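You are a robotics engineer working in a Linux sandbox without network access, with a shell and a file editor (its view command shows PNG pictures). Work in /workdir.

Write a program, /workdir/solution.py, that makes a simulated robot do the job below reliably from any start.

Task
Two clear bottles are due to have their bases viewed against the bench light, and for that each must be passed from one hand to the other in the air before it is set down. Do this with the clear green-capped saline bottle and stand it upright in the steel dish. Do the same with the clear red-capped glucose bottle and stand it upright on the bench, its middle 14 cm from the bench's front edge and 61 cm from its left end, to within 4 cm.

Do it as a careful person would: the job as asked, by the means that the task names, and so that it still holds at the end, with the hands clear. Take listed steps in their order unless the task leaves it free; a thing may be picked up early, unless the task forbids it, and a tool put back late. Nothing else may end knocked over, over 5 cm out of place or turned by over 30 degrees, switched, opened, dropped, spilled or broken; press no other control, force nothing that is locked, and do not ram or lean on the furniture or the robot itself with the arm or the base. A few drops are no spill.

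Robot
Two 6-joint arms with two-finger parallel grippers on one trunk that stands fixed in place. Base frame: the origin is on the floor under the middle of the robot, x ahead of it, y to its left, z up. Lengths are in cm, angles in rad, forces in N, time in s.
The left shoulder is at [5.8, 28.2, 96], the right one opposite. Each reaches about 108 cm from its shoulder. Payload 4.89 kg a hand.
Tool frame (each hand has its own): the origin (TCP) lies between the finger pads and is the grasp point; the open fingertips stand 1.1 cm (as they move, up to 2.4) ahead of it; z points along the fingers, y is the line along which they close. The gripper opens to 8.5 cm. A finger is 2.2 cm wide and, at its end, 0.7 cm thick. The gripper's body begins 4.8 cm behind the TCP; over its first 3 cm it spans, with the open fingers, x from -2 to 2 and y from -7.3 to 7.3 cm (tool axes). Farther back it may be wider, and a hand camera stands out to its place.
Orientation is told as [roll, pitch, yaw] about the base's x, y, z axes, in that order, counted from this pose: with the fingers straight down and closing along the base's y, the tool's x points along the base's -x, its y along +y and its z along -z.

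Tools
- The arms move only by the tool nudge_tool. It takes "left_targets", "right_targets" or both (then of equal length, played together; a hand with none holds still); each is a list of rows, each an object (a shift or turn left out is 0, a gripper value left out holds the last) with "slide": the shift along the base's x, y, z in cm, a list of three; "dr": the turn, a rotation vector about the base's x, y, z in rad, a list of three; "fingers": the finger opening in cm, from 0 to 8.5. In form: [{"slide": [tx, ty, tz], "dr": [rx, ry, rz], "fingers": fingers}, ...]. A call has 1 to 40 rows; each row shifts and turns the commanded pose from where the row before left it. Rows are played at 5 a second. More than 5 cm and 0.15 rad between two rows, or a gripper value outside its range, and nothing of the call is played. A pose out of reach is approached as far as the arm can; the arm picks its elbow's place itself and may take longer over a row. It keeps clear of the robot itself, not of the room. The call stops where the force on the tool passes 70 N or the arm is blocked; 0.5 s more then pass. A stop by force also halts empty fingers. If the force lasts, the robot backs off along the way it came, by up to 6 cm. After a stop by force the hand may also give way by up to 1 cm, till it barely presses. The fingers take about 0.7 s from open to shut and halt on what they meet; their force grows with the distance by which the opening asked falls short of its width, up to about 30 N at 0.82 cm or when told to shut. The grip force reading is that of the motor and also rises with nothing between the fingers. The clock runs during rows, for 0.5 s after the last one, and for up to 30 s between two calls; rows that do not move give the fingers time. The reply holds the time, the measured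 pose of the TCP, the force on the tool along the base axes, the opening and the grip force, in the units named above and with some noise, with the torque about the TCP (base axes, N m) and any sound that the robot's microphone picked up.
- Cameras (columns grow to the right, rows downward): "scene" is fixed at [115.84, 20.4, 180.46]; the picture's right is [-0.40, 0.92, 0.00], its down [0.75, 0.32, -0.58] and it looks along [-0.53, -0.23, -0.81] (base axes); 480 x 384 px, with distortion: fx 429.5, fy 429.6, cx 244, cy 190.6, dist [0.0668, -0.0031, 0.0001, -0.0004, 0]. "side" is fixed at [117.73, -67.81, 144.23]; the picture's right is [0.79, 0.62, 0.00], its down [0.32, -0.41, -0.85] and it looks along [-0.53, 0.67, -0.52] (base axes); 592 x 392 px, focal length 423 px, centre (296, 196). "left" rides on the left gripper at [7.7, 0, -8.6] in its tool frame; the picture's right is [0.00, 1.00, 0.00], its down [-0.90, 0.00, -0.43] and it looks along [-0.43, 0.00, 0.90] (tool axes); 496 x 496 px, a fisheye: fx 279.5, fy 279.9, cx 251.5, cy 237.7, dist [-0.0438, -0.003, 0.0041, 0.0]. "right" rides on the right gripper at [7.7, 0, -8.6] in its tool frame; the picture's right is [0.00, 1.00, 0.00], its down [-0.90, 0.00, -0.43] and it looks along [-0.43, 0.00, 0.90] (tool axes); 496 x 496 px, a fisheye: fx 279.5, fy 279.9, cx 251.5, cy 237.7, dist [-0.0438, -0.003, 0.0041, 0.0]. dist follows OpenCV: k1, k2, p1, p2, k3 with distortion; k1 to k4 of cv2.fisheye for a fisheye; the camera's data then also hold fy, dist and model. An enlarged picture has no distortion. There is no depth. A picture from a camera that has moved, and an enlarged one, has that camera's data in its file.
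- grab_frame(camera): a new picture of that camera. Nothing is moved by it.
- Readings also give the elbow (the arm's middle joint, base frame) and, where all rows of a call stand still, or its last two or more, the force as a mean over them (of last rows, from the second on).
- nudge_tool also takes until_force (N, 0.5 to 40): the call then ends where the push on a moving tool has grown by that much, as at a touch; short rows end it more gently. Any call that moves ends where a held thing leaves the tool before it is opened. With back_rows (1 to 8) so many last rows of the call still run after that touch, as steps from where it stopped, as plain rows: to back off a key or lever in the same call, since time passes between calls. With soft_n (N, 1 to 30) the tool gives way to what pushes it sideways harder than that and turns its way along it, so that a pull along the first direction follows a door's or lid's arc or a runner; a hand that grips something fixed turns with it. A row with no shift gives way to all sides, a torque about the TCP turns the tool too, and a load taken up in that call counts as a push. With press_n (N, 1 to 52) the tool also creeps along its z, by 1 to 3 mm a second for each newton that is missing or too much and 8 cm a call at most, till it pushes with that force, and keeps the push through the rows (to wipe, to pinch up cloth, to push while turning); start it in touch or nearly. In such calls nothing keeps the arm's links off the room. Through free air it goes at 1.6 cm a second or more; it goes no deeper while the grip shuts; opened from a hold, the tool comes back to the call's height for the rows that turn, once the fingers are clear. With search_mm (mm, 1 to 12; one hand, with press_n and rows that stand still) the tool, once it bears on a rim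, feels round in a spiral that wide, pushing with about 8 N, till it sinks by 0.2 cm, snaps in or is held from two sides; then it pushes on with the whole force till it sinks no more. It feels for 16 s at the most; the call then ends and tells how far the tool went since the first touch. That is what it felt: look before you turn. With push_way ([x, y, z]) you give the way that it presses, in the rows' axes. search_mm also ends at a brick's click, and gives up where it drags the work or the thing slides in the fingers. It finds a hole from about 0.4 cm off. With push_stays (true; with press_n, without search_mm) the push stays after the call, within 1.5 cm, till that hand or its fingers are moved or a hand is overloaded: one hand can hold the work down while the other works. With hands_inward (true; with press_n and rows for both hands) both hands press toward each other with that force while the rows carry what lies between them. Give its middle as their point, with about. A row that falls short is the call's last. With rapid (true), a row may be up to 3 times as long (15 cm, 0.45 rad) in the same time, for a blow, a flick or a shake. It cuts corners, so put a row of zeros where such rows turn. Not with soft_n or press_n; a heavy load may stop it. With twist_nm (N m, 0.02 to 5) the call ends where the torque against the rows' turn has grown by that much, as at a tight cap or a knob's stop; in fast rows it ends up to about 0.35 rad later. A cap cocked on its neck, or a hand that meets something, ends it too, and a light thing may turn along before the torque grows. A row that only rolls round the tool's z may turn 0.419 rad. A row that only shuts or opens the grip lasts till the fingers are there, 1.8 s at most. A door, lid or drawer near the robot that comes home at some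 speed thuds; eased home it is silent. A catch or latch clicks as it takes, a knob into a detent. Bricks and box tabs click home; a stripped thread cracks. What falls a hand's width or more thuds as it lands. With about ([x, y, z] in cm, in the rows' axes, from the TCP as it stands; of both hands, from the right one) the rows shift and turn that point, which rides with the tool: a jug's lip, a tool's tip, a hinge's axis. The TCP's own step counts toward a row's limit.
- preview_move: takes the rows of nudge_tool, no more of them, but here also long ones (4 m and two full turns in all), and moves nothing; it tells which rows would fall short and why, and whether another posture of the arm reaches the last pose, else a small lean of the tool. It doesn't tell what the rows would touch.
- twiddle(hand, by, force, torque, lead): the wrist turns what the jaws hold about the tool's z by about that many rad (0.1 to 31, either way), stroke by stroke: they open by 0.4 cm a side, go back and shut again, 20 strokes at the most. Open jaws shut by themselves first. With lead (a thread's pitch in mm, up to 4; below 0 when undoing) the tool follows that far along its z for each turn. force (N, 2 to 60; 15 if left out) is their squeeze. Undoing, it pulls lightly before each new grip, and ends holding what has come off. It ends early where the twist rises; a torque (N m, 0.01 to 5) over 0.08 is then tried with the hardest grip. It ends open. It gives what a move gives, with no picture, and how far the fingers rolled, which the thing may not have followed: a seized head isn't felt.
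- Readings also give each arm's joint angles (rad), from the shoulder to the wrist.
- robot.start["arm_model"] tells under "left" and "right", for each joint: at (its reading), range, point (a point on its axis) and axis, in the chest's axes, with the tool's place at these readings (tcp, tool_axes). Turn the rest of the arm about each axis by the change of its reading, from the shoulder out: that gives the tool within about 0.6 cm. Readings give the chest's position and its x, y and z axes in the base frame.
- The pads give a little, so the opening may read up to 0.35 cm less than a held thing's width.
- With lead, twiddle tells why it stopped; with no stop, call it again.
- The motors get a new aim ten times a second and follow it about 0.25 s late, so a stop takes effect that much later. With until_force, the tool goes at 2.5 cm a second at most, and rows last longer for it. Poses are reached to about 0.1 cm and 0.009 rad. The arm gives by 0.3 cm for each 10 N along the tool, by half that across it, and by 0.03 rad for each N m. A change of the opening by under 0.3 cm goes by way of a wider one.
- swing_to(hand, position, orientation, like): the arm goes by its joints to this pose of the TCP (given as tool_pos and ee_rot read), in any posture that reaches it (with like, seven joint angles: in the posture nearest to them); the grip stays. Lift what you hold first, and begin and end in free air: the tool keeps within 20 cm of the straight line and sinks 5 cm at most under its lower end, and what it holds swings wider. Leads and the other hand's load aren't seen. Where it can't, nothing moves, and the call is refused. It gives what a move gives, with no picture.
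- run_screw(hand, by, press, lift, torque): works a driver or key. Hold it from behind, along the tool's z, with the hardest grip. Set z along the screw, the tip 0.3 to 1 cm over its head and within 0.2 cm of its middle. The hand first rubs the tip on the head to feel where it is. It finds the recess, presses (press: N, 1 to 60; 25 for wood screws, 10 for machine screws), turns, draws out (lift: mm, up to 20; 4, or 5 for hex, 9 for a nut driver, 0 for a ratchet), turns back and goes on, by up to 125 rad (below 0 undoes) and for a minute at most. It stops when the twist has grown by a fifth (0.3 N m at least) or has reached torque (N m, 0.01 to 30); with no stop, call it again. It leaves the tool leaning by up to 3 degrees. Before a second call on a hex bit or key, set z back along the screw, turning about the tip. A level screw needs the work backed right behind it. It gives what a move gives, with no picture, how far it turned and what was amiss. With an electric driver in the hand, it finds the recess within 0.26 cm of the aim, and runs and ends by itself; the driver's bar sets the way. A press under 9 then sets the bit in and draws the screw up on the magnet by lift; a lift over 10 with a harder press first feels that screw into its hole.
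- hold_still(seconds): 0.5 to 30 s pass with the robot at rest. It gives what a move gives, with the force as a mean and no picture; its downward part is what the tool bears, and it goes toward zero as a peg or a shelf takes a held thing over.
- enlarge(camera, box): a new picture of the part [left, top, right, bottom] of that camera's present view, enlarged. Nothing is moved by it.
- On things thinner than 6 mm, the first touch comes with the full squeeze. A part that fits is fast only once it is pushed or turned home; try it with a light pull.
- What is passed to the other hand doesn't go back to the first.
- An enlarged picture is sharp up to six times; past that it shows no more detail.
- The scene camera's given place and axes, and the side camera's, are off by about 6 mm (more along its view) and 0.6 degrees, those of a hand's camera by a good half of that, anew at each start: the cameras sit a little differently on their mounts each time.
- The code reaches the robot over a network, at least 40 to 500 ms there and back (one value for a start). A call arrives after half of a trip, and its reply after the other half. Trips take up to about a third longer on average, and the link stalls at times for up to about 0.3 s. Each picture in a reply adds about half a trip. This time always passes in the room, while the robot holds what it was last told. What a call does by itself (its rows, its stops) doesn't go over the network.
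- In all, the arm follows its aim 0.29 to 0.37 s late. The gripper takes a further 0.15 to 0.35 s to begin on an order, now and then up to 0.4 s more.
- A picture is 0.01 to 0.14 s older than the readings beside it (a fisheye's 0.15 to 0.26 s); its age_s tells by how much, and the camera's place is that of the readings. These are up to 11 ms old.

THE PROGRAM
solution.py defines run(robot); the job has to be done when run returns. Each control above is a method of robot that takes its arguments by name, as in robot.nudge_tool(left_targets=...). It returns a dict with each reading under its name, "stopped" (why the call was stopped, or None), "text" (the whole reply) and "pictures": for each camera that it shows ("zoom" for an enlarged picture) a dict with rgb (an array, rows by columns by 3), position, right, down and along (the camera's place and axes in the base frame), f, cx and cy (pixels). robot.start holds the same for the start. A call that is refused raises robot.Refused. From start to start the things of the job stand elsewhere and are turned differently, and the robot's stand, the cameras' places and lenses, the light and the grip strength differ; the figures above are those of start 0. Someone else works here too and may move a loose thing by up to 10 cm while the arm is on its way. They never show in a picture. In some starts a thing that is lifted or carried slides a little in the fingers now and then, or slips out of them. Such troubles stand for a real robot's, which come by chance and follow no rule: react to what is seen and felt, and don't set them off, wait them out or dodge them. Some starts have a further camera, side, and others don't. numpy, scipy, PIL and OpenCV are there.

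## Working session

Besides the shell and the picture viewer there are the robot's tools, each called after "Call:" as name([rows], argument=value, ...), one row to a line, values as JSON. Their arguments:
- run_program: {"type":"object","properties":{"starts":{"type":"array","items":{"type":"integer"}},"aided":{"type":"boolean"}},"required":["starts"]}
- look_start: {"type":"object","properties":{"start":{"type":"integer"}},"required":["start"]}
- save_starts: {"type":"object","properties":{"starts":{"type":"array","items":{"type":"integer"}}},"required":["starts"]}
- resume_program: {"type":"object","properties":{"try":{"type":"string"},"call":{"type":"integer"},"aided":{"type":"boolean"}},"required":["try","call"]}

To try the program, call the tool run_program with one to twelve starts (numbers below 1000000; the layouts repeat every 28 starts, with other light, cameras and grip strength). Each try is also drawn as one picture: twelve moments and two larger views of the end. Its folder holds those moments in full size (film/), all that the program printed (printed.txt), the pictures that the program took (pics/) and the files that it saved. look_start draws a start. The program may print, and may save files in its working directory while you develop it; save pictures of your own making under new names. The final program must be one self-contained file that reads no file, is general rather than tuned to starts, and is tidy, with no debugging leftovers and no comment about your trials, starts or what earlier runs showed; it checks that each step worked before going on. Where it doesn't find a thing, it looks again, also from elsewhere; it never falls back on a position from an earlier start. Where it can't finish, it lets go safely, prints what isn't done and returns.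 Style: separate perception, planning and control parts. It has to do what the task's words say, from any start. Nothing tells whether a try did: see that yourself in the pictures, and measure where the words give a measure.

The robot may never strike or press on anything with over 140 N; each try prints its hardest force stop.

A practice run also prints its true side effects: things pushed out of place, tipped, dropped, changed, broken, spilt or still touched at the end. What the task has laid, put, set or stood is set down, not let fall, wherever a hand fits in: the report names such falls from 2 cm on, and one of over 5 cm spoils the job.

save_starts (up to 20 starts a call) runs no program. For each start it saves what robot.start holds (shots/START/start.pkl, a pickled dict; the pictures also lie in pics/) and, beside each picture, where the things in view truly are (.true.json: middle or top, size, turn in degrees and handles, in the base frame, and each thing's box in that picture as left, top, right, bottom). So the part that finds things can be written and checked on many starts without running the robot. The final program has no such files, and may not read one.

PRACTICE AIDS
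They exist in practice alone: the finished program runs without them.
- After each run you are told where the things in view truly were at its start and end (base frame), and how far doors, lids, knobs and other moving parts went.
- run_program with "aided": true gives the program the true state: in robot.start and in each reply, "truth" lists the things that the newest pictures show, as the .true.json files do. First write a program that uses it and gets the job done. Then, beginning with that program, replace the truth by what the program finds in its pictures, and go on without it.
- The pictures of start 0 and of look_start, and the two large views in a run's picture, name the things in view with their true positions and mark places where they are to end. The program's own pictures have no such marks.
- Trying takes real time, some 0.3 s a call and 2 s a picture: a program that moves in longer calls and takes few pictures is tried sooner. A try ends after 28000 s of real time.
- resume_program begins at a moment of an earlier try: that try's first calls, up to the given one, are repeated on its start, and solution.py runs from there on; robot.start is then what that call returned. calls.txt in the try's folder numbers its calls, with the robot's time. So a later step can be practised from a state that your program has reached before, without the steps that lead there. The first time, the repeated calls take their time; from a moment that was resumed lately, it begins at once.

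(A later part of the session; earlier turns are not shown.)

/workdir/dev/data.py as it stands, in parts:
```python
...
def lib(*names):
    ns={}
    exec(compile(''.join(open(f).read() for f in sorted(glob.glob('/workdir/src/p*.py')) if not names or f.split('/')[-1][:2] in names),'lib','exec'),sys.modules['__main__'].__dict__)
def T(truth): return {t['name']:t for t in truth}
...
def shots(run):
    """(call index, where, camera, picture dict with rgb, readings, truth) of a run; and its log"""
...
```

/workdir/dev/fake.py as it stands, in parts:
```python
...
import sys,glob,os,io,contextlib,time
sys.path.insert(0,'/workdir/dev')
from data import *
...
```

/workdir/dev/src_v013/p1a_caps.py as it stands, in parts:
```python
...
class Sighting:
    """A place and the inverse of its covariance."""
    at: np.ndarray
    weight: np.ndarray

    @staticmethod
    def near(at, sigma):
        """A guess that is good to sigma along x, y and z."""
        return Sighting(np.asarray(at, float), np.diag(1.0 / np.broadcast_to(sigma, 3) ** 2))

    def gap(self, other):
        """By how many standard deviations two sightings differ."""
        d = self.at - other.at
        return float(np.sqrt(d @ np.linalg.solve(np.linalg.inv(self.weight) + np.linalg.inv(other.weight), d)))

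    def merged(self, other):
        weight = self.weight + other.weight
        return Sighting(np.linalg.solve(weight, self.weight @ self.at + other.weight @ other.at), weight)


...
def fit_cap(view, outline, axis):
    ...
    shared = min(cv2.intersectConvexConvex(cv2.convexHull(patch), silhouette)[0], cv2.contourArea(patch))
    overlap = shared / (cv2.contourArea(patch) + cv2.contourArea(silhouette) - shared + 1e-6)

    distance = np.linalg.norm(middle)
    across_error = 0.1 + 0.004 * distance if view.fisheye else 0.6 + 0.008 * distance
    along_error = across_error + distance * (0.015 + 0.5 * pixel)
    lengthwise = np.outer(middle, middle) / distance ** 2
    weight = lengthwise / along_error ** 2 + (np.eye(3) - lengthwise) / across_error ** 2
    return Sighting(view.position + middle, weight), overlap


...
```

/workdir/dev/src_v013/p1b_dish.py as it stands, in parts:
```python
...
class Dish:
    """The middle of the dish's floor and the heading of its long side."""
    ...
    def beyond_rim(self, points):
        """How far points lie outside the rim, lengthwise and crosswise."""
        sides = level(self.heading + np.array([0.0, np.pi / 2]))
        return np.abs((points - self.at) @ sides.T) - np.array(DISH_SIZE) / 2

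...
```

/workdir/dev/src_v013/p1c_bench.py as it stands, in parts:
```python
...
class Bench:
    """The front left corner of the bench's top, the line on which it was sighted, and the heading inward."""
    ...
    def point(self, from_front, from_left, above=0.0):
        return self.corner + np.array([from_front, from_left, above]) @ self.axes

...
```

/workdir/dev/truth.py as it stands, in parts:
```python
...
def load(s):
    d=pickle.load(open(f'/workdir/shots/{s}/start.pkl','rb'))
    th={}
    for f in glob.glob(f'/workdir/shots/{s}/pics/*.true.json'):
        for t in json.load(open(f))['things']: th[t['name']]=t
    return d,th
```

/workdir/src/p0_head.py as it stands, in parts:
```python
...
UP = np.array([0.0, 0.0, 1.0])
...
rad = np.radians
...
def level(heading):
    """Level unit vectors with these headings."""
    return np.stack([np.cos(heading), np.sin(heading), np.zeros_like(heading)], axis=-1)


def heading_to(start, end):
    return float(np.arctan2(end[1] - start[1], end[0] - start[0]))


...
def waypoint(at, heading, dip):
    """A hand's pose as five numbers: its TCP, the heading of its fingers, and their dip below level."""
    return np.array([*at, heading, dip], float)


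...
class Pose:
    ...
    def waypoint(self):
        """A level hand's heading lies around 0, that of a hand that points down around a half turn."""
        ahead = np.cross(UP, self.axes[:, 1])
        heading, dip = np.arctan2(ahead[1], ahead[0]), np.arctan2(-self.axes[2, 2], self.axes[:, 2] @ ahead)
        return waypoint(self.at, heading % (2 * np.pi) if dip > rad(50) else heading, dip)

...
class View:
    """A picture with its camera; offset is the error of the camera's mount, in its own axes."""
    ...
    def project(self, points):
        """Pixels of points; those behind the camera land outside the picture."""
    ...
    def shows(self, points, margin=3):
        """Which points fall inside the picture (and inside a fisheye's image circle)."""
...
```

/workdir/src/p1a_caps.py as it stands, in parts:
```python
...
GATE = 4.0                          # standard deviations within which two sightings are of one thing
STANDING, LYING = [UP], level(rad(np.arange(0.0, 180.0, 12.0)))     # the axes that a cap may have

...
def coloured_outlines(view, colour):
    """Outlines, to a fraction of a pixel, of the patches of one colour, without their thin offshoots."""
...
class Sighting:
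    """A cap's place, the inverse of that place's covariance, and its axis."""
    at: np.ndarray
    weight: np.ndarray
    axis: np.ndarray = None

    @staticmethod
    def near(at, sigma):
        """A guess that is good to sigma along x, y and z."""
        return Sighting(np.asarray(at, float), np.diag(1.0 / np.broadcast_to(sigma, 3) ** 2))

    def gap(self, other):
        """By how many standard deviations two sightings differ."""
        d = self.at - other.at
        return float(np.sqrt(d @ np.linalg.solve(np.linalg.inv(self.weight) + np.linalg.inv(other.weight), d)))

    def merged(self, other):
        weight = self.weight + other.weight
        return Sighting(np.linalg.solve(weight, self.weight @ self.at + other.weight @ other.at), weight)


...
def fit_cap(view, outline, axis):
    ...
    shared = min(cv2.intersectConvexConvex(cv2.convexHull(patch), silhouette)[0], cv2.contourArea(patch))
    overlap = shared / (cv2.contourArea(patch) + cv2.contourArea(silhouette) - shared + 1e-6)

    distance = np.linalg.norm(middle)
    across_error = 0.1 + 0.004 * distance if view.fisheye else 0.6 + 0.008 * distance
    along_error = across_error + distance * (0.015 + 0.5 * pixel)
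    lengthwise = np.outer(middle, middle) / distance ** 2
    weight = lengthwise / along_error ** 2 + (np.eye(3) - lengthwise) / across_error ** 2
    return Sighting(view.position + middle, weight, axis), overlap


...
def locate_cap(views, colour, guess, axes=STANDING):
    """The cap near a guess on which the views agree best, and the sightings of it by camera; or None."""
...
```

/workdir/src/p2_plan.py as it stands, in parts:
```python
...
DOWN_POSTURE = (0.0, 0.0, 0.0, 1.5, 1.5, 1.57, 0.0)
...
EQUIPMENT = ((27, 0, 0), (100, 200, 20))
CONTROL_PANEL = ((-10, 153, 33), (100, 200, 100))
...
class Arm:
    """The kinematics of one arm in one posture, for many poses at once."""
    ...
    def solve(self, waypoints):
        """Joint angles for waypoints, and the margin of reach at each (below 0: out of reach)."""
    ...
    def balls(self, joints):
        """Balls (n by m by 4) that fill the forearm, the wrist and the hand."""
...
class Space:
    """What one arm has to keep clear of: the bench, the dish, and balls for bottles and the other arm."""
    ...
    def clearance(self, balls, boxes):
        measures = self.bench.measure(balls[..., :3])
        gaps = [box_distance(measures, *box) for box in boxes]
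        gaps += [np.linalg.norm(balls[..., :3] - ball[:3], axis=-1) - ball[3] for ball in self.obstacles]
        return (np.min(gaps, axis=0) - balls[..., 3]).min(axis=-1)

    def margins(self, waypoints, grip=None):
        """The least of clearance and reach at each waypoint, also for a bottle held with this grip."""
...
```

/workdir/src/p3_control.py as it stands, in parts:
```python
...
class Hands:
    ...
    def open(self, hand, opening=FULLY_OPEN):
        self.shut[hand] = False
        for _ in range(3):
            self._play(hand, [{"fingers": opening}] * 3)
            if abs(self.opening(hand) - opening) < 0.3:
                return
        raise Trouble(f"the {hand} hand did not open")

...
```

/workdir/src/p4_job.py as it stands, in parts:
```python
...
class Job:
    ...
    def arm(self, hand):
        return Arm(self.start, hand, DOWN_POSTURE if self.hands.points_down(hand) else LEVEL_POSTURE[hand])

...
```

Call:
run_program(starts=[2,3,4,5,6], aided=true)

```text
start 2: the program ran to its end; ended at 286 s after 204 calls; force stops 0; side effects: fluid tipped; picture: runs/022_start2/film.png
truly, at the start (base frame, cm): saline bottle middle [77.5, -8.9, 98.0], turned -138.0 degrees; steel dish middle [74.8, -35.0, 91.0], turned -83.0 degrees; glucose bottle middle [74.2, 10.9, 98.0], turned 25.0 degrees; steel bench top [108.5, -0.5, 90.0], turned -90.0 degrees
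truly, at the end (base frame, cm): saline bottle middle [76.0, -23.8, 98.0], turned -137.0 degrees; steel dish middle [74.8, -35.7, 91.0], turned -84.0 degrees; glucose bottle middle [84.3, 29.2, 93.4], turned 65.0 degrees; steel bench top [108.5, -0.5, 90.0], turned -90.0 degrees
truly, parts that move: right bench drawer slides from 0 (shut) to 400 (open) mm: 0 at the start, 0 to 0 on the way, 0 at the end; left bench drawer slides from 0 (shut) to 400 (open) mm: 0 at the start, 0 to 0 on the way, 0 at the end
s [76.2, -22.8, 98.0] t0 dish [74.8, -35.7] | up
g [78.4, 18.1, 93.4] t90 dish [74.8, -35.7] -> [76.0, 13.4, 98.0] t0 dish [74.8, -35.7] | up
s [76.0, -23.8, 98.0] t0 dish [74.8, -35.7] | up
g [84.3, 29.2, 93.4] t90 dish [74.8, -35.7] | there is no safe way to move the hand there -> [84.3, 29.2, 93.4] t90 dish [74.8, -35.7] | there is no safe way to move the hand there -> [84.3, 29.2, 93.4] t90 dish [74.8, -35.7] | there is no safe way to move the hand there -> [84.3, 29.2, 93.4] t90 dish [74.8, -35.7]

start 3: the program ran to its end; ended at 289 s after 213 calls; force stops 0; side effects: none; picture: runs/022_start3/film.png
truly, at the start (base frame, cm): saline bottle middle [72.3, -0.6, 98.0], turned -11.0 degrees; steel dish middle [73.0, -33.0, 91.0], turned 19.0 degrees; glucose bottle middle [75.9, 21.6, 98.0], turned 79.0 degrees; steel bench top [108.5, 9.5, 90.0], turned -90.0 degrees
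truly, at the end (base frame, cm): saline bottle middle [69.7, 1.5, 98.0], turned -27.0 degrees; steel dish middle [73.0, -33.0, 91.0], turned 19.0 degrees; glucose bottle middle [69.9, 23.5, 98.0], turned 24.0 degrees; steel bench top [108.5, 9.5, 90.0], turned -90.0 degrees; stop button middle [54.0, -58.9, 131.2], slid to -0.0 (shut 0.0, open 0.5); speed dial middle [53.5, -59.5, 139.0], turned to 0.0 degrees (shut 0.0, open 90.0); main switch middle [53.5, -67.1, 131.2], turned to 90.0 degrees (shut 0.0, open 90.0)
truly, parts that move: stop button slides from 0 (shut) to 5 (open) mm: -0 at the start, -0 to -0 on the way, -0 at the end; speed dial turns from 0 (shut) to 90 (open) degrees: 0 at the start, 0 to 0 on the way, 0 at the end; main switch turns from 0 (shut) to 90 (open) degrees: 90 at the start, 90 to 90 on the way, 90 at the end; right bench drawer slides from 0 (shut) to 400 (open) mm: 0 at the start, 0 to 0 on the way, 0 at the end; left bench drawer slides from 0 (shut) to 400 (open) mm: 0 at the start, 0 to 0 on the way, 0 at the end
s [74.8, -14.3, 98.0] t0 dish [73.0, -33.0] | up
g [70.5, 27.5, 93.4] t90 dish [73.0, -33.0] -> [71.6, 20.9, 98.0] t0 dish [73.0, -33.0] | up
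s [71.8, -4.5, 93.4] t90 dish [73.0, -33.0] -> [69.7, 1.5, 98.0] t0 dish [73.0, -33.0] | up
g [71.8, 30.4, 93.4] t90 dish [73.0, -33.0] -> [69.9, 23.5, 98.0] t0 dish [73.0, -33.0] | up

start 4: the program crashed; ended at 258 s after 154 calls; force stops 0; side effects: fluid tipped; fluid was dropped, not set down; saline bottle was let fall 9 cm into its place; picture: runs/022_start4/film.png
truly, at the start (base frame, cm): saline bottle middle [74.1, -6.4, 98.0], turned 132.0 degrees; steel dish middle [81.2, -34.2, 91.0], turned 178.0 degrees; glucose bottle middle [74.1, 13.4, 98.0], turned 125.0 degrees; steel bench top [108.5, 4.5, 90.0], turned -90.0 degrees
truly, at the end (base frame, cm): saline bottle middle [79.9, -33.7, 93.8], turned 178.0 degrees; steel dish middle [81.2, -34.2, 91.0], turned 178.0 degrees; glucose bottle middle [83.5, 51.9, 98.0], turned 136.0 degrees; steel bench top [108.5, 4.5, 90.0], turned -90.0 degrees; stop button middle [54.0, -63.9, 131.2], slid to -0.0 (shut 0.0, open 0.5)
truly, parts that move: stop button slides from 0 (shut) to 5 (open) mm: -0 at the start, -0 to -0 on the way, -0 at the end; right bench drawer slides from 0 (shut) to 400 (open) mm: 0 at the start, 0 to 0 on the way, 0 at the end; speed dial turns from 0 (shut) to 90 (open) degrees: 0 at the start, 0 to 0 on the way, 0 at the end; main switch turns from 0 (shut) to 90 (open) degrees: 90 at the start, 90 to 90 on the way, 90 at the end; mix button slides from 0 (shut) to 5 (open) mm: -0 at the start, -0 to -0 on the way, -0 at the end; left bench drawer slides from 0 (shut) to 400 (open) mm: 0 at the start, 0 to 0 on the way, 0 at the end; lab balance tare button slides from 0 (shut) to 2 (open) mm: -0 at the start, -0 to -0 on the way, -0 at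 the end; stirrer plate heat dial turns from 270 (shut) to 0 (open) degrees: 270 at the start, 270 to 270 on the way, 270 at the end
Could not take the right hand home: a move was refused (it found no way there; nothing moved).
setup there is no safe way to move the hand there [79.9, -33.7, 93.8] t90 dish [81.2, -34.2]
Could not free the left hand: the left hand did not get there (it fell short).
g [77.9, 48.8, 93.4] t90 dish [81.2, -34.2] -> [79.0, 47.9, 93.3] t90 dish [81.2, -34.2] -> [83.5, 51.9, 98.0] t0 dish [81.2, -34.2] | up
Traceback (most recent call last):
  File "solution.py", line 1268, in run
    try: _run(spy)
         ~~~~^^^^^
  File "solution.py", line 1240, in run
    job.do()
    ~~~~~~^^
  File "solution.py", line 1293, in _do
    self.pick(b, hand, BY_CAP, 3.9)
    ~~~~~~~~~^^^^^^^^^^^^^^^^^^^^^^
  File "solution.py", line 1061, in pick
    heading = plan_heading(self.space(hand, but=bottle), bottle.foot, grip)
  File "solution.py", line 676, in plan_heading
    outward = heading_to(space.arm.points[0], foot)
  File "solution.py", line 67, in heading_to
    return float(np.arctan2(end[1] - start[1], end[0] - start[0]))
                            ~~~^^^
TypeError: 'NoneType' object is not subscriptable

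start 5: the program ran to its end; ended at 111 s after 87 calls; force stops 0; side effects: fluid tipped; fluid was dropped, not set down; saline bottle was let fall 6 cm into its place; picture: runs/022_start5/film.png
truly, at the start (base frame, cm): saline bottle middle [72.8, -8.2, 98.0], turned 123.0 degrees; steel dish middle [73.3, -46.5, 91.0], turned 169.0 degrees; glucose bottle middle [71.6, 8.3, 98.0], turned 36.0 degrees; steel bench top [103.5, -0.5, 90.0], turned -90.0 degrees
truly, at the end (base frame, cm): saline bottle middle [71.5, -46.0, 93.8], turned 170.0 degrees; steel dish middle [73.3, -46.5, 91.0], turned 169.0 degrees; glucose bottle middle [71.6, 8.3, 98.0], turned 36.0 degrees; steel bench top [103.5, -0.5, 90.0], turned -90.0 degrees; right bench drawer middle [78.6, -25.3, 77.2], slid to 0.0 (shut 0.0, open 40.0); wetted ampicillin vial middle [90.5, -18.0, 93.2], turned -100.0 degrees
truly, parts that move: right bench drawer slides from 0 (shut) to 400 (open) mm: 0 at the start, 0 to 0 on the way, 0 at the end; stop button slides from 0 (shut) to 5 (open) mm: -0 at the start, -0 to -0 on the way, -0 at the end; speed dial turns from 0 (shut) to 90 (open) degrees: 0 at the start, 0 to 0 on the way, 0 at the end
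s [71.5, -46.0, 93.8] t90 dish [73.3, -46.5] | there is no safe way to move the hand there -> [71.5, -46.0, 93.8] t90 dish [73.3, -46.5] | there is no safe way to move the hand there -> [71.5, -46.0, 93.8] t90 dish [73.3, -46.5] | there is no safe way to move the hand there -> [71.5, -46.0, 93.8] t90 dish [73.3, -46.5]

start 6: the program ran to its end; ended at 178 s after 138 calls; force stops 0; side effects: none; picture: runs/022_start6/film.png
truly, at the start (base frame, cm): saline bottle middle [74.2, -4.5, 98.0], turned -70.0 degrees; steel dish middle [76.1, -40.3, 91.0], turned 87.0 degrees; glucose bottle middle [75.8, 16.5, 98.0], turned -40.0 degrees; steel bench top [108.5, 4.5, 90.0], turned -90.0 degrees; stop button middle [54.0, -63.9, 131.2], slid to -0.0 (shut 0.0, open 0.5); wetted ampicillin vial middle [95.5, -13.0, 93.2], turned -100.0 degrees
truly, at the end (base frame, cm): saline bottle middle [74.3, -4.7, 98.0], turned -70.0 degrees; steel dish middle [76.1, -40.3, 91.0], turned 87.0 degrees; glucose bottle middle [76.4, 49.0, 98.0], turned 27.0 degrees; steel bench top [108.5, 4.5, 90.0], turned -90.0 degrees; stop button middle [54.0, -63.9, 131.2], slid to -0.0 (shut 0.0, open 0.5)
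truly, parts that move: stop button slides from 0 (shut) to 5 (open) mm: -0 at the start, -0 to -0 on the way, -0 at the end; right bench drawer slides from 0 (shut) to 400 (open) mm: 0 at the start, 0 to 0 on the way, 0 at the end; left bench drawer slides from 0 (shut) to 400 (open) mm: 0 at the start, 0 to 0 on the way, 0 at the end; stirrer plate heat dial turns from 270 (shut) to 0 (open) degrees: 270 at the start, 270 to 270 on the way, 270 at the end; stirrer plate stir dial turns from 0 (shut) to 180 (open) degrees: 0 at the start, 0 to 0 on the way, 0 at the end; lab balance tare button slides from 0 (shut) to 2 (open) mm: -0 at the start, -0 to -0 on the way, -0 at the end
setup there is no safe way to move the hand there [74.1, -4.5, 101.8] t0 dish [76.1, -40.3]
setup the left hand did not get there (stopped in row 11 (left hand): the he [75.6, 21.4, 98.0] t0 dish [76.1, -40.3]
setup the right hand did not get there (stopped in row 4 (right hand): the h [74.3, -4.7, 98.0] t0 dish [76.1, -40.3]
g [77.0, 42.5, 93.4] t90 dish [76.1, -40.3] -> [76.4, 49.0, 98.0] t0 dish [76.1, -40.3] | up
```

```bash
cd /workdir && python3 dev/an.py 022_start4 38 140 2>&1 | cut -c1-215 | head -50; python3 dev/an.py 022_start6 18 40 2>&1 | cut -c1-200 | head -10
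```

```text
44 stand_up>open nudge t69.6 r [ 52.2 -28.3 111.9] F[-0.2 -0.6 -0.9] w6.24  s[ 79.9 -33.7  93.8]t90 g[74.1 13.4 98. ]t0
45 stand_up>swing swing t74.3 r [ 46. -14. 118.] F[ 0.1 -0.2  0.3] w6.24  s[ 79.9 -33.7  93.8]t90 g[74.1 13.4 98. ]t0
46 travel>move nudge t78.5 r [ 79.3 -40.6 110.5] F[ 0.1 -0.1  0.4] w6.24  s[ 79.9 -33.7  93.8]t90 g[74.1 13.4 98. ]t0
48 draw_back>move nudge t83.1 r [ 79.  -40.7 122.6] F[ 0.2 -0.1  0. ] w6.24  s[ 79.9 -33.7  93.8]t90 g[74.1 13.4 98. ]t0
49 travel>move nudge t87.6 r [ 46.1 -13.9 117.8] F[-0.4 -0.2 -0.2] w6.24  s[ 79.9 -33.7  93.8]t90 g[74.1 13.4 98. ]t0
50 go_home>swing swing it found no way there; nothing moved
65 travel>move nudge t99.2 r [ 45.9 -14.  118.1] F[-0.6 -0.3 -0.5] w6.24  s[ 79.9 -33.7  93.8]t90 g[74.1 13.4 98. ]t0
66 go_home>swing swing t103.9 r [ 52. -28. 112.] F[-0.2  0.8  0.1] w6.24  s[ 79.9 -33.7  93.8]t90 g[74.1 13.4 98. ]t0
67 go_home>open nudge t106.0 r [ 52. -28. 112.] F[0.1 0.3 0.6] w8.53  s[ 79.9 -33.7  93.8]t90 g[74.1 13.4 98. ]t0
72 travel>move nudge t110.8 l [ 59.1  19.7 108.8] F[0.2 0.4 0.2] w8.52  s[ 79.9 -33.7  93.8]t90 g[74.1 13.4 98. ]t0
74 pick>move nudge t113.6 l [ 66.2  16.6 107.3] F[-0.2 -0.3 -0.2] w8.52  s[ 79.9 -33.7  93.8]t90 g[74.1 13.4 98. ]t0
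76 pick>move nudge t117.1 l [ 74.   13.6 105. ] F[ 0.  -0.2  0. ] w8.52  s[ 79.9 -33.7  93.8]t90 g[74.1 13.4 98. ]t0
78 grasp>close nudge t119.9 l [ 74.   13.6 105. ] F[ 0.  -1.5 -0.9] w3.71  s[ 79.9 -33.7  93.8]t90 g[74.1 13.5 98. ]t0
80 carry>move nudge t122.4 l [ 74.   13.5 108.7] F[ 0.4 -0.3 -3.7] w3.71  s[ 79.9 -33.7  93.8]t90 g[ 74.2  13.5 101.7]t0
82 carry>move nudge t128.0 l [ 75.5  39.4 108.1] F[-0.6 -0.4 -4. ] w3.71  s[ 79.9 -33.7  93.8]t90 g[ 75.7  39.3 101.1]t0
84 carry>move nudge t130.4 l [ 75.3  39.4 105.2] F[ 0.1 -0.4 -3.8] w3.71  s[ 79.9 -33.7  93.8]t90 g[75.4 39.3 98.1]t0
86 _do>open nudge t133.4 l [ 75.3  39.4 105.2] F[ 0.6 -0.4 -0.2] w8.51  s[ 79.9 -33.7  93.8]t90 g[75.5 39.3 98. ]t0
87 _run_code>_do nudge t135.4 l [ 75.9  49.3 105.3] F[ 0.1 -1.1  0.6] w8.51  s[ 79.9 -33.7  93.8]t90 g[77.7 48.9 93.4]t90
88 _do>move nudge t137.2 l [ 75.9  49.4 111.4] F[ 0.7 -0.2  0.3] w8.51  s[ 79.9 -33.7  93.8]t90 g[77.9 48.8 93.4]t90
89 draw_back>move nudge t140.2 l [ 64.4  50.1 114.4] F[-0.2 -0.3  0.2] w8.51  s[ 79.9 -33.7  93.8]t90 g[77.9 48.8 93.4]t90
90 travel>move nudge t142.6 l [ 52.1  42.  112.1] F[-0.3  0.  -0.5] w8.51  s[ 79.9 -33.7  93.8]t90 g[77.9 48.8 93.4]t90
98 stand_up>open nudge t148.3 l [ 52.1  42.  112.1] F[0.1 0.1 0.4] w6.2  s[ 79.9 -33.7  93.8]t90 g[77.9 48.8 93.4]t90
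99 stand_up>swing swing t151.9 l [ 54.  46. 120.] F[-0.1  0.2 -1.1] w6.2  s[ 79.9 -33.7  93.8]t90 g[77.9 48.8 93.4]t90
100 travel>move nudge t155.1 l [ 78.4  55.5 110.3] F[-1.1 -1.3  0.1] w6.2  s[ 79.9 -33.7  93.8]t90 g[77.9 48.8 93.4]t90
102 travel>move nudge t161.3 l [ 79.2  55.8 103. ] F[-0.6 -0.6 -0.1] w6.2  s[ 79.9 -33.7  93.8]t90 g[77.9 48.8 93.4]t90
104 stand_up>feel nudge t167.5 l [79.4 55.7 94. ] F[-0.2  1.3  0.2] w6.2  s[ 79.9 -33.7  93.8]t90 g[79.5 48.5 93.4]t90
105 stand_up>close nudge t169.8 l [79.5 55.7 94. ] F[ 0.   0.5 -0.2] w3.64  s[ 79.9 -33.7  93.8]t90 g[79.  48.  93.3]t90
106 stand_up>move nudge t174.2 l [ 79.3  55.6 108.7] F[-0.2 -0.3 -0.6] w3.61  s[ 79.9 -33.7  93.8]t90 g[79.  47.9 93.3]t90
107 stand_up>close nudge t176.5 l [ 79.3  55.6 108.7] F[ 0.1 -0.1 -0.5] w0.01  s[ 79.9 -33.7  93.8]t90 g[79.  47.9 93.3]t90
108 clear_hands>move nudge t178.6 l [ 79.3  55.8 114.5] F[-0.6  0.2 -0.4] w0.01  s[ 79.9 -33.7  93.8]t90 g[79.  47.9 93.3]t90
109 draw_back>move nudge t181.6 l [ 79.   55.7 123.9] F[-0.5 -0.7  0.5] w0.01  s[ 79.9 -33.7  93.8]t90 g[79.  47.9 93.3]t90
110 travel>move nudge t188.0 l [ 54.1  45.9 119.9] F[0.3 0.8 1.5] w0.01  s[ 79.9 -33.7  93.8]t90 g[79.  47.9 93.3]t90
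111 go_home>swing swing t191.6 l [ 52.  42. 112.] F[-0.6 -0.5  0.3] w0.01  s[ 79.9 -33.7  93.8]t90 g[79.  47.9 93.3]t90
112 go_home>open nudge t194.0 l [ 52.  42. 112.] F[-0.2 -0.6 -0.2] w8.5  s[ 79.9 -33.7  93.8]t90 g[79.  47.9 93.3]t90
124 stand_up>open nudge t203.6 l [ 52.  42. 112.] F[0.1 1.1 0.3] w6.25  s[ 79.9 -33.7  93.8]t90 g[79.  47.9 93.3]t90
125 stand_up>swing swing t207.2 l [ 54.  46. 120.] F[-0.6  1.1  0.3] w6.25  s[ 79.9 -33.7  93.8]t90 g[79.  47.9 93.3]t90
126 travel>move nudge t210.4 l [ 79.4  54.8 110.2] F[ 0.1 -0.6  0.6] w6.25  s[ 79.9 -33.7  93.8]t90 g[79.  47.9 93.3]t90
128 travel>move nudge t216.4 l [ 80.3  54.9 102.8] F[-0.9 -0.8 -0.3] w6.25  s[ 79.9 -33.7  93.8]t90 g[79.  47.9 93.3]t90
130 stand_up>feel nudge t225.2 l [80.2 55.  94.2] F[0.2 0.6 0.6] w6.25  s[ 79.9 -33.7  93.8]t90 g[78.9 47.8 93.3]t90
131 stand_up>close nudge t228.0 l [80.2 55.  94.3] F[-0.3 -0.2  2.1] w4.17  s[ 79.9 -33.7  93.8]t90 g[78.2 47.6 93.3]t90
132 stand_up>move nudge t232.2 l [ 80.5  54.9 108.5] F[ 0.6  0.1 -4.8] w4.01  s[ 79.9 -33.7  93.8]t90 g[ 81.6  53.6 100.4]t14
133 stand_up>close nudge t233.8 l [ 80.5  54.8 108.5] F[ 0.2  0.2 -4.5] w4.01  s[ 79.9 -33.7  93.8]t90 g[ 81.5  53.5 100.4]t14
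134 put_aside>feel nudge t236.6 l [ 80.3  54.9 106.5] F[ 0.  -0.4 -1.3] w4.01 stopped in row 10 (left hand): the force on the tool changed by as muc s[ 79.9 -33.7  93.8]t90 g[81.5 53.6 98.4]t15
135 clear_hands>open nudge t238.8 l [ 80.3  54.9 106.5] F[-0.2 -0.3  0.5] w6.21  s[ 79.9 -33.7  93.8]t90 g[82.  53.2 98.3]t11
136 draw_back>move nudge t242.0 l [ 80.3  54.8 118.4] F[-0.9  0.5  0.6] w6.22  s[ 79.9 -33.7  93.8]t90 g[83.5 51.9 98. ]t0
137 travel>move nudge t245.2 l [ 54.1  45.8 120.2] F[-0.2 -0.2 -0.1] w6.22  s[ 79.9 -33.7  93.8]t90 g[83.5 51.9 98. ]t0
138 go_home>swing swing t248.8 l [ 52.  42. 112.] F[ 0.3  0.  -1. ] w6.22  s[ 79.9 -33.7  93.8]t90 g[83.5 51.9 98. ]t0
139 go_home>open nudge t250.8 l [ 52.  42. 112.] F[-0.2 -0.4 -0.3] w8.54  s[ 79.9 -33.7  93.8]t90 g[83.5 51.9 98. ]t0
21 travel>move nudge t29.4 r [ 60.5 -12.3 108.9] F[ 0.3  0.3 -0.2] w8.51  s[74.2 -4.5 98. ]t0 g[75.8 16.5 98. ]t0
23 pick>move nudge t31.7 r [ 66.8  -8.3 106.8] F[0.4 0.3 0.3] w8.51  s[74.2 -4.5 98. ]t0 g[75.8 16.5 98. ]t0
25 pick>move nudge t34.6 r [ 74.3  -4.3 104.7] F[ 0.3 -0.8 -0.3] w8.51  s[74.2 -4.5 98. ]t0 g[75.8 16.5 98. ]t0
27 grasp>close nudge t37.0 r [ 74.3  -4.3 104.8] F[0.4 0.1 0.2] w3.7  s[74.2 -4.5 98. ]t0 g[75.8 16.5 98. ]t0
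29 carry>move nudge t38.8 r [ 74.2  -4.4 108.6] F[ 0.   0.3 -4.4] w3.7  s[ 74.1  -4.5 101.8]t0 g[75.8 16.5 98. ]t0
34 put_aside>feel nudge t43.2 r [ 74.2  -4.4 104.8] F[-0.2 -0.8 -3. ] w3.7 stopped in row 16 (right hand): the force on the tool changed by as mu s[74.1 -4.5 98. ]t1 g[75.8 16.5 98. ]t0
35 clear_hands>open nudge t44.9 r [ 74.2  -4.4 104.8] F[0.1 0.9 0.2] w6.21  s[74.2 -4.6 98. ]t0 g[75.8 16.5 98. ]t0
36 draw_back>move nudge t47.6 r [ 64.  -10.1 107.9] F[0.2 0.8 0.7] w6.21  s[74.2 -4.6 98. ]t0 g[75.8 16.5 98. ]t0
37 go_home>move nudge t48.9 r [ 64.  -10.1 111. ] F[ 0.6 -0.5 -0.1] w6.21  s[74.2 -4.6 98. ]t0 g[75.8 16.5 98. ]t0
38 travel>move nudge t51.4 r [ 52.2 -27.9 112. ] F[-0.3  0.1 -0.2] w6.21  s[74.2 -4.6 98. ]t0 g[75.8 16.5 98. ]t0
```

```bash
cd /workdir && cat > dev/t_axis.py <<'E'
import sys; sys.path.insert(0,'/workdir/dev')
from data import *
lib()
np.set_printoptions(precision=1,suppress=True,linewidth=200)
import os
tiles=[]
for run in sorted(os.path.basename(f) for p in sys.argv[1:] for f in glob.glob(f'/workdir/runs/{p}')):
    S,L=shots(run)
    print(run,'dish',L['dish'][0],np.degrees(L['dish'][1]).round(),'corner',L['bench'][0])
    for i,where,c,pic,st,th in S:
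        if 'stand_up' not in where or 'clear_hands' in where: continue
        name,col=('saline bottle','green') if c=='right' else ('glucose bottle','red')
        t=th[name]; v=View(pic,L['offsets'][c]); cen=np.array(t['centre'])
        f=locate_cap({c:v},col,Sighting.near(cen,6.0),LYING)
        if not f: print(i,'none'); continue
        cap,s=f; ax=s[c].axis
        true=level(rad(np.array(t['yaw']+90.))); true=true*np.sign((cap-cen)@true)
        print(' ',i,c,'cap err',s[c].at-(cen+7*true),'axis',round(np.degrees(np.arctan2(ax[1],ax[0]))),'true',round(t['yaw']+90)%180,'by pos',round(np.degrees(heading_to(cen,cap)))%180)
        p=v.project(cap).astype(int); im=np.pad(pic['rgb'],((110,110),(110,110),(0,0)))[p[1]:p[1]+220,p[0]:p[0]+220].copy()
        cv2.putText(im,f'{run[4:]} {i}',(2,12),0,0.45,(255,255,0),1); tiles.append(im)
while len(tiles)%6: tiles.append(tiles[0]*0)
cv2.imwrite('/workdir/pics/axis.png',np.vstack([np.hstack(tiles[k:k+6]) for k in range(0,len(tiles),6)])[...,::-1])
E
python3 dev/t_axis.py '022_*' 2>&1 | head -40
```

```text
022_start2 dish [ 74.9 -34.9  90.7] 7.0 corner [65.2 90.1 90.3]
  77 left cap err [-0.2 -0.1  0.6] axis 96 true 90 by pos 88
  79 left cap err [ 0.  -0.3 -0.2] axis 60 true 90 by pos 90
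022_start3 dish [ 73.  -32.7  90.6] 110.0 corner [ 64.9 100.1  90.3]
  77 left cap err [-0.5  0.   0.5] axis 60 true 58 by pos 55
  79 left cap err [-0.3 -0.2  0.4] axis 60 true 58 by pos 57
  133 right cap err [-0.2 -0.   0.2] axis 96 true 108 by pos 109
  135 right cap err [ 0.  0. -0.] axis 108 true 108 by pos 108
  190 left cap err [-0.2 -0.3  0.4] axis 72 true 77 by pos 76
  192 left cap err [ 0.1 -0.4  0.4] axis 72 true 77 by pos 78
022_start4 dish [ 81.3 -33.7  90.5] 89.0 corner [65.3 95.2 90.3]
  47 right cap err [ 0.1 -0.3 -0.5] axis 84 true 88 by pos 89
  101 left cap err [-0.2  0.1  0.3] axis 84 true 78 by pos 80
  103 left cap err [ 0.1  0.1 -0.1] axis 120 true 78 by pos 78
  127 left cap err [-0.1  0.1  0.4] axis 84 true 80 by pos 81
  129 left cap err [0.1 0.1 0. ] axis 48 true 80 by pos 79
022_start5 dish [ 73.2 -47.   90.3] 80.0 corner [60.1 90.3 90.1]
022_start6 dish [ 76.  -40.2  90.6] 178.0 corner [65.  95.5 90.2]
  115 left cap err [-0.1 -0.   0. ] axis 72 true 77 by pos 78
  117 left cap err [ 0.1 -0.   0.2] axis 108 true 77 by pos 76
```

View /workdir/pics/axis.png

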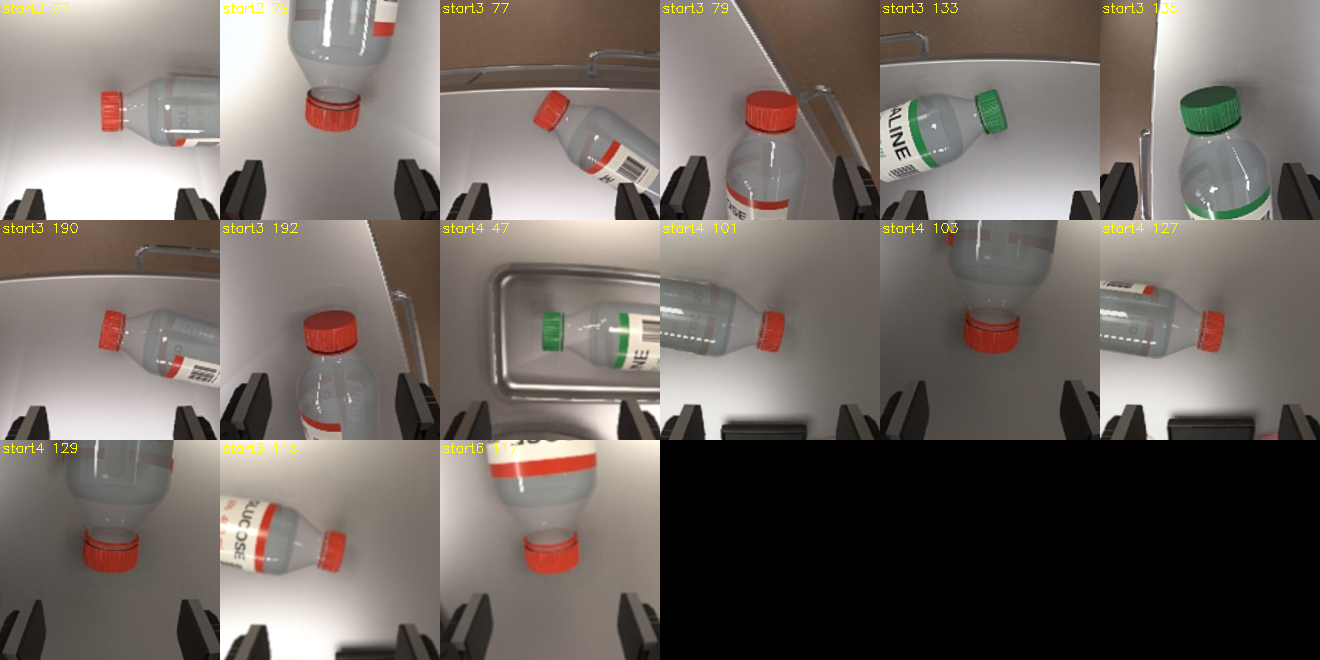

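```bash
cd /workdir && python3 - <<'E'
def sub(f,a,b,n=1):
    s=open(f).read(); assert s.count(a)==n,(f,a,s.count(a)); open(f,'w').write(s.replace(a,b))
H,C,P,K,J=['src/'+x for x in('p0_head.py','p1a_caps.py','p2_plan.py','p3_control.py','p4_job.py')]
sub(C,'''    """A cap's place, the inverse of that place's covariance, and its axis."""
    at: np.ndarray
    weight: np.ndarray
    axis: np.ndarray = None
''','''    """A place and the inverse of its covariance."""
    at: np.ndarray
    weight: np.ndarray
''')
sub(C,'Sighting(view.position + middle, weight, axis), overlap','Sighting(view.position + middle, weight), overlap')
sub(C,'level(rad(np.arange(0.0, 180.0, 12.0)))     #','level(rad(np.arange(0.0, 180.0, 20.0)))     #')
open(C,'a').write('''

def lying_heading(view, colour, cap):
    """The heading, either way, of a lying cap's axis: seen from above, the cap is narrowest along it."""
    pixel = view.project(cap)
    rays = view.rays(min(coloured_outlines(view, colour), key=lambda line: np.linalg.norm(line.mean(axis=0) - pixel)))
    narrowest = np.linalg.eigh(np.cov((rays[:, :2] / rays[:, 2:]).T))[1][:, 0]
    return np.arctan2(narrowest[1], narrowest[0]) % np.pi
''')
sub('dev/t_axis.py',"ax=s[c].axis","ax=level(lying_heading(v,col,cap))")
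E
python3 dev/t_axis.py '022_*' 2>&1 | head -40
cat > dev/t_plan.py <<'E'
import sys; sys.path.insert(0,'/workdir/dev')
from data import *
lib()
np.set_printoptions(precision=1,suppress=True,linewidth=200)
L=pickle.load(open('/workdir/runs/022_start4/log.pkl','rb'))
bench=Bench(L['bench'][0],-UP,L['bench'][1]); dish=Dish(*L['dish'])
sp=Space(Arm(L['start'],'right',DOWN_POSTURE),bench,dish,np.empty((0,4)))
for h in (88,180,268):
    w=np.array([waypoint((79.7,-40.9,z),rad(h),rad(90)) for z in (93.8,97,101,105,109,113)])
    j,r=sp.arm.solve(w); b=sp.arm.balls(j)
    print(h,sp.margins(w),r,sp.clearance(b,(CONTROL_PANEL,)),sp.clearance(b,(EQUIPMENT,)))
L=pickle.load(open('/workdir/runs/022_start6/log.pkl','rb'))
bench=Bench(L['bench'][0],-UP,L['bench'][1]); dish=Dish(*L['dish'])
way=np.linspace(bench.point(14.,90.),dish.at,200); print(way[np.argmax(dish.beyond_rim(way).max(axis=1)<0)])
for t in L['start']['truth']:
    if t['name'] not in ('flip cap',) and 'vial' not in t['name']: print(t['name'],t.get('centre',t.get('top')),t.get('size'))
E
python3 dev/t_plan.py 2>&1 | head -40
```

```text
022_start2 dish [ 74.9 -34.9  90.7] 7.0 corner [65.2 90.1 90.3]
  77 left cap err [-0.3 -0.1  0.7] axis 93 true 90 by pos 88
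  79 left cap err [ 0.  -0.3 -0.2] axis 86 true 90 by pos 90
022_start3 dish [ 73.  -32.7  90.6] 110.0 corner [ 64.9 100.1  90.3]
  77 left cap err [-0.5  0.   0.5] axis 59 true 58 by pos 55
  79 left cap err [-0.3 -0.2  0.4] axis 45 true 58 by pos 57
  133 right cap err [-0.1 -0.  -0. ] axis 105 true 108 by pos 109
  135 right cap err [0. 0. 0.] axis 121 true 108 by pos 108
  190 left cap err [-0.3 -0.2  0.6] axis 79 true 77 by pos 75
  192 left cap err [ 0.1 -0.4  0.4] axis 96 true 77 by pos 78
022_start4 dish [ 81.3 -33.7  90.5] 89.0 corner [65.3 95.2 90.3]
  47 right cap err [ 0.1 -0.3 -0.6] axis 86 true 88 by pos 89
  101 left cap err [-0.2  0.   0.2] axis 81 true 78 by pos 79
  103 left cap err [-0.   0.   0.1] axis 75 true 78 by pos 78
  127 left cap err [-0.1  0.   0.3] axis 82 true 80 by pos 81
  129 left cap err [0.1 0.1 0.1] axis 76 true 80 by pos 79
022_start5 dish [ 73.2 -47.   90.3] 80.0 corner [60.1 90.3 90.1]
022_start6 dish [ 76.  -40.2  90.6] 178.0 corner [65.  95.5 90.2]
  115 left cap err [-0.2  0.   0.2] axis 78 true 77 by pos 78
  117 left cap err [ 0.2  0.1 -0. ] axis 80 true 77 by pos 76
88 [1.1 0.4 0.1 0.1 0.1 0.1] [12.2 11.7 11.  10.1  9.1  7.9] [1.8 0.4 0.1 0.1 0.1 0.1] [4.2 4.2 4.2 4.2 4.9 6.1]
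180 [1.1 0.4 0.1 0.1 0.1 0.1] [12.2 11.7 11.  10.1  9.1  7.9] [1.8 0.4 0.1 0.1 0.1 0.1] [ 6.   6.   6.   7.2  9.7 10.6]
268 [1.1 0.4 0.1 0.1 0.1 0.1] [12.2 11.7 11.  10.1  9.1  7.9] [1.8 0.4 0.1 0.1 0.1 0.1] [4.2 4.2 4.2 4.2 4.9 6.1]
[ 76.4 -32.9  90.5]
saline bottle [74.2, -4.5, 98.0] [6.8, 6.8, 16.0]
steel dish [76.1, -40.3, 91.0] [15.0, 26.0, 2.0]
glucose bottle [75.8, 16.5, 98.0] [6.8, 6.8, 16.0]
steel bench [108.5, 4.5, 90.0] [178.0, 85.0]
stop button [54.0, -63.9, 131.2] None
```

```bash
cd /workdir && python3 - <<'E'
import cv2,numpy as np
a=cv2.imread('start0/pics/000_scene.png');b=cv2.imread('start0/pics/000_side.png')
import glob
c=cv2.imread(sorted(glob.glob('runs/022_start4/film/*.png'))[3]); print(c.shape)
c=cv2.resize(c,(int(c.shape[1]*480/c.shape[0]),480))
f=lambda i:cv2.resize(i,(int(i.shape[1]*480/i.shape[0]),480))
cv2.imwrite('pics/panel.png',np.hstack([f(a),c]))
E
```

```text
(400, 640, 3)
```

View /workdir/pics/panel.png

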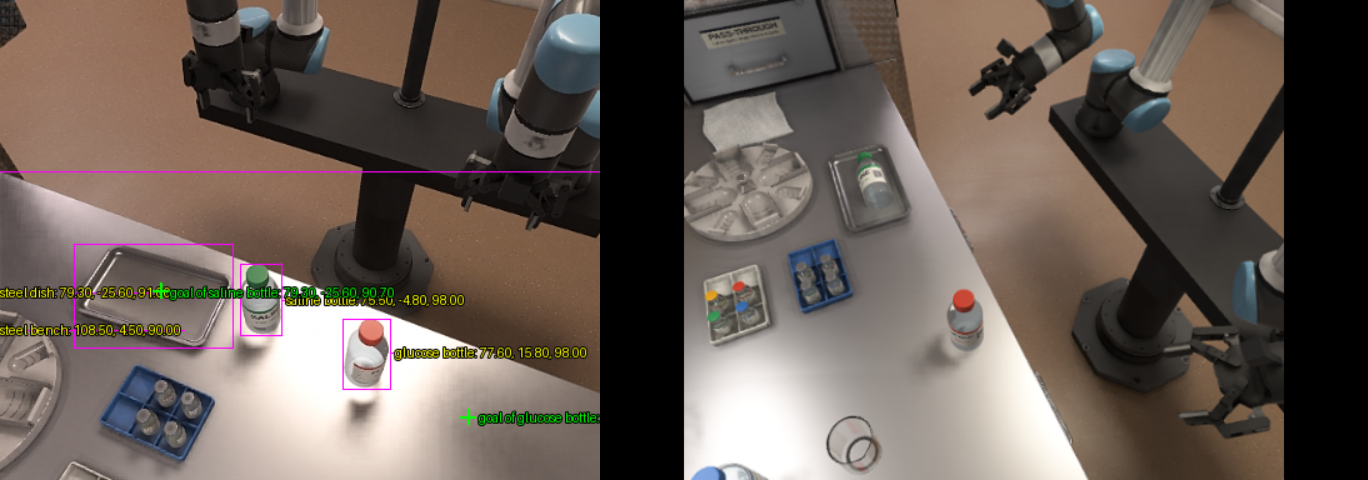

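```bash
cd /workdir && python3 - <<'E' 2>&1 | head
import sys; sys.path.insert(0,'/workdir/dev')
from data import *
lib()
T_=[]
for run in ('022_start4','022_start3','022_start6'):
    S,L=shots(run); p=np.array(T(L['start']['truth']).get('stop button',{'centre':[54,-60,131]})['centre'])
    for i,where,c,pic,st,th in S:
        v=View(pic)
        if v.shows(p[None],40)[0]: T_.append((run,i,c,pic['rgb'],v.position.round()))
print([(t[0],t[1],t[2]) for t in T_][:12])
seen={};
for t in T_: seen.setdefault((t[2],tuple(t[4]//10)),t)
ims=[cv2.resize(t[3],(int(t[3].shape[1]*420/t[3].shape[0]),420)) for t in list(seen.values())[:3]]
print([(t[2],t[4]) for t in seen.values()])
if ims: cv2.imwrite('pics/panel.png',np.hstack(ims)[...,::-1])
E
```

```text
[('022_start4', 12, 'side'), ('022_start4', 16, 'side'), ('022_start4', 20, 'side'), ('022_start4', 43, 'side'), ('022_start4', 57, 'side'), ('022_start4', 61, 'side'), ('022_start4', 71, 'side'), ('022_start4', 97, 'side'), ('022_start4', 119, 'side'), ('022_start4', 123, 'side'), ('022_start4', 146, 'side'), ('022_start4', 150, 'side')]
[('side', array([   9., -110.,  160.])), ('side', array([ 19.,  72., 139.]))]
```

View /workdir/pics/panel.png

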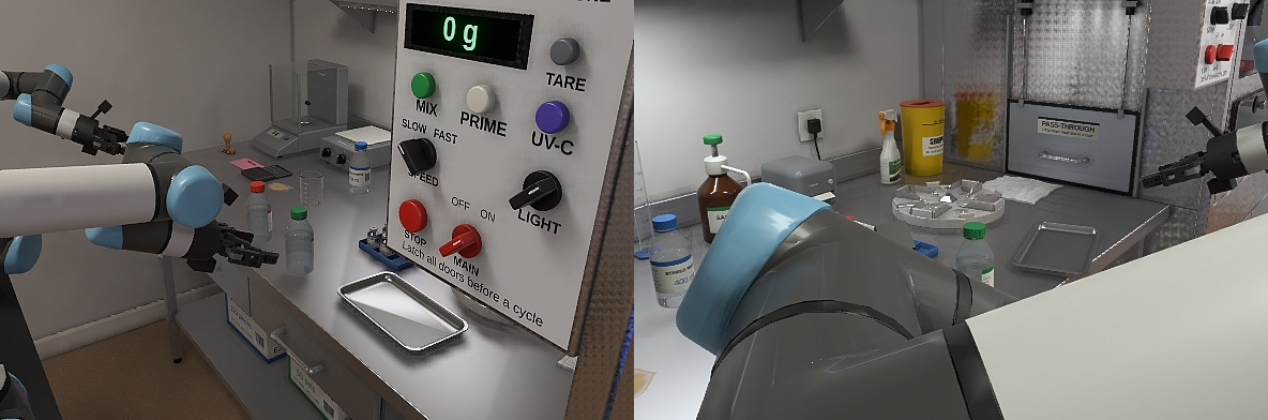

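```bash
cd /workdir && python3 - <<'E' 2>&1 | head
import sys; sys.path.insert(0,'/workdir/dev')
from data import *
lib()
for run in ('022_start3','022_start6'):
    S,L=shots(run); bench=Bench(L['bench'][0],-UP,L['bench'][1])
    s=[x for x in S if x[2]=='side']
    if s and abs(View(s[0][3]).position[1]-72)<10:
        v=View(s[0][3]); im=cv2.resize(v.rgb,None,fx=4,fy=4,interpolation=cv2.INTER_CUBIC)
        for f in (-10,-5,0,5,10,20):
            a,b=(v.project(bench.point(f,154,z))*4+2 for z in (28,36))
            cv2.line(im,tuple(a.astype(int)),tuple(b.astype(int)),(255,255,0),1); cv2.putText(im,str(f),tuple(a.astype(int)+[-8,14]),0,0.45,(255,255,0),1)
        cv2.imwrite('pics/panel.png',im[:560,-800:,::-1]); print(run); break
E
```

```text
022_start3
```

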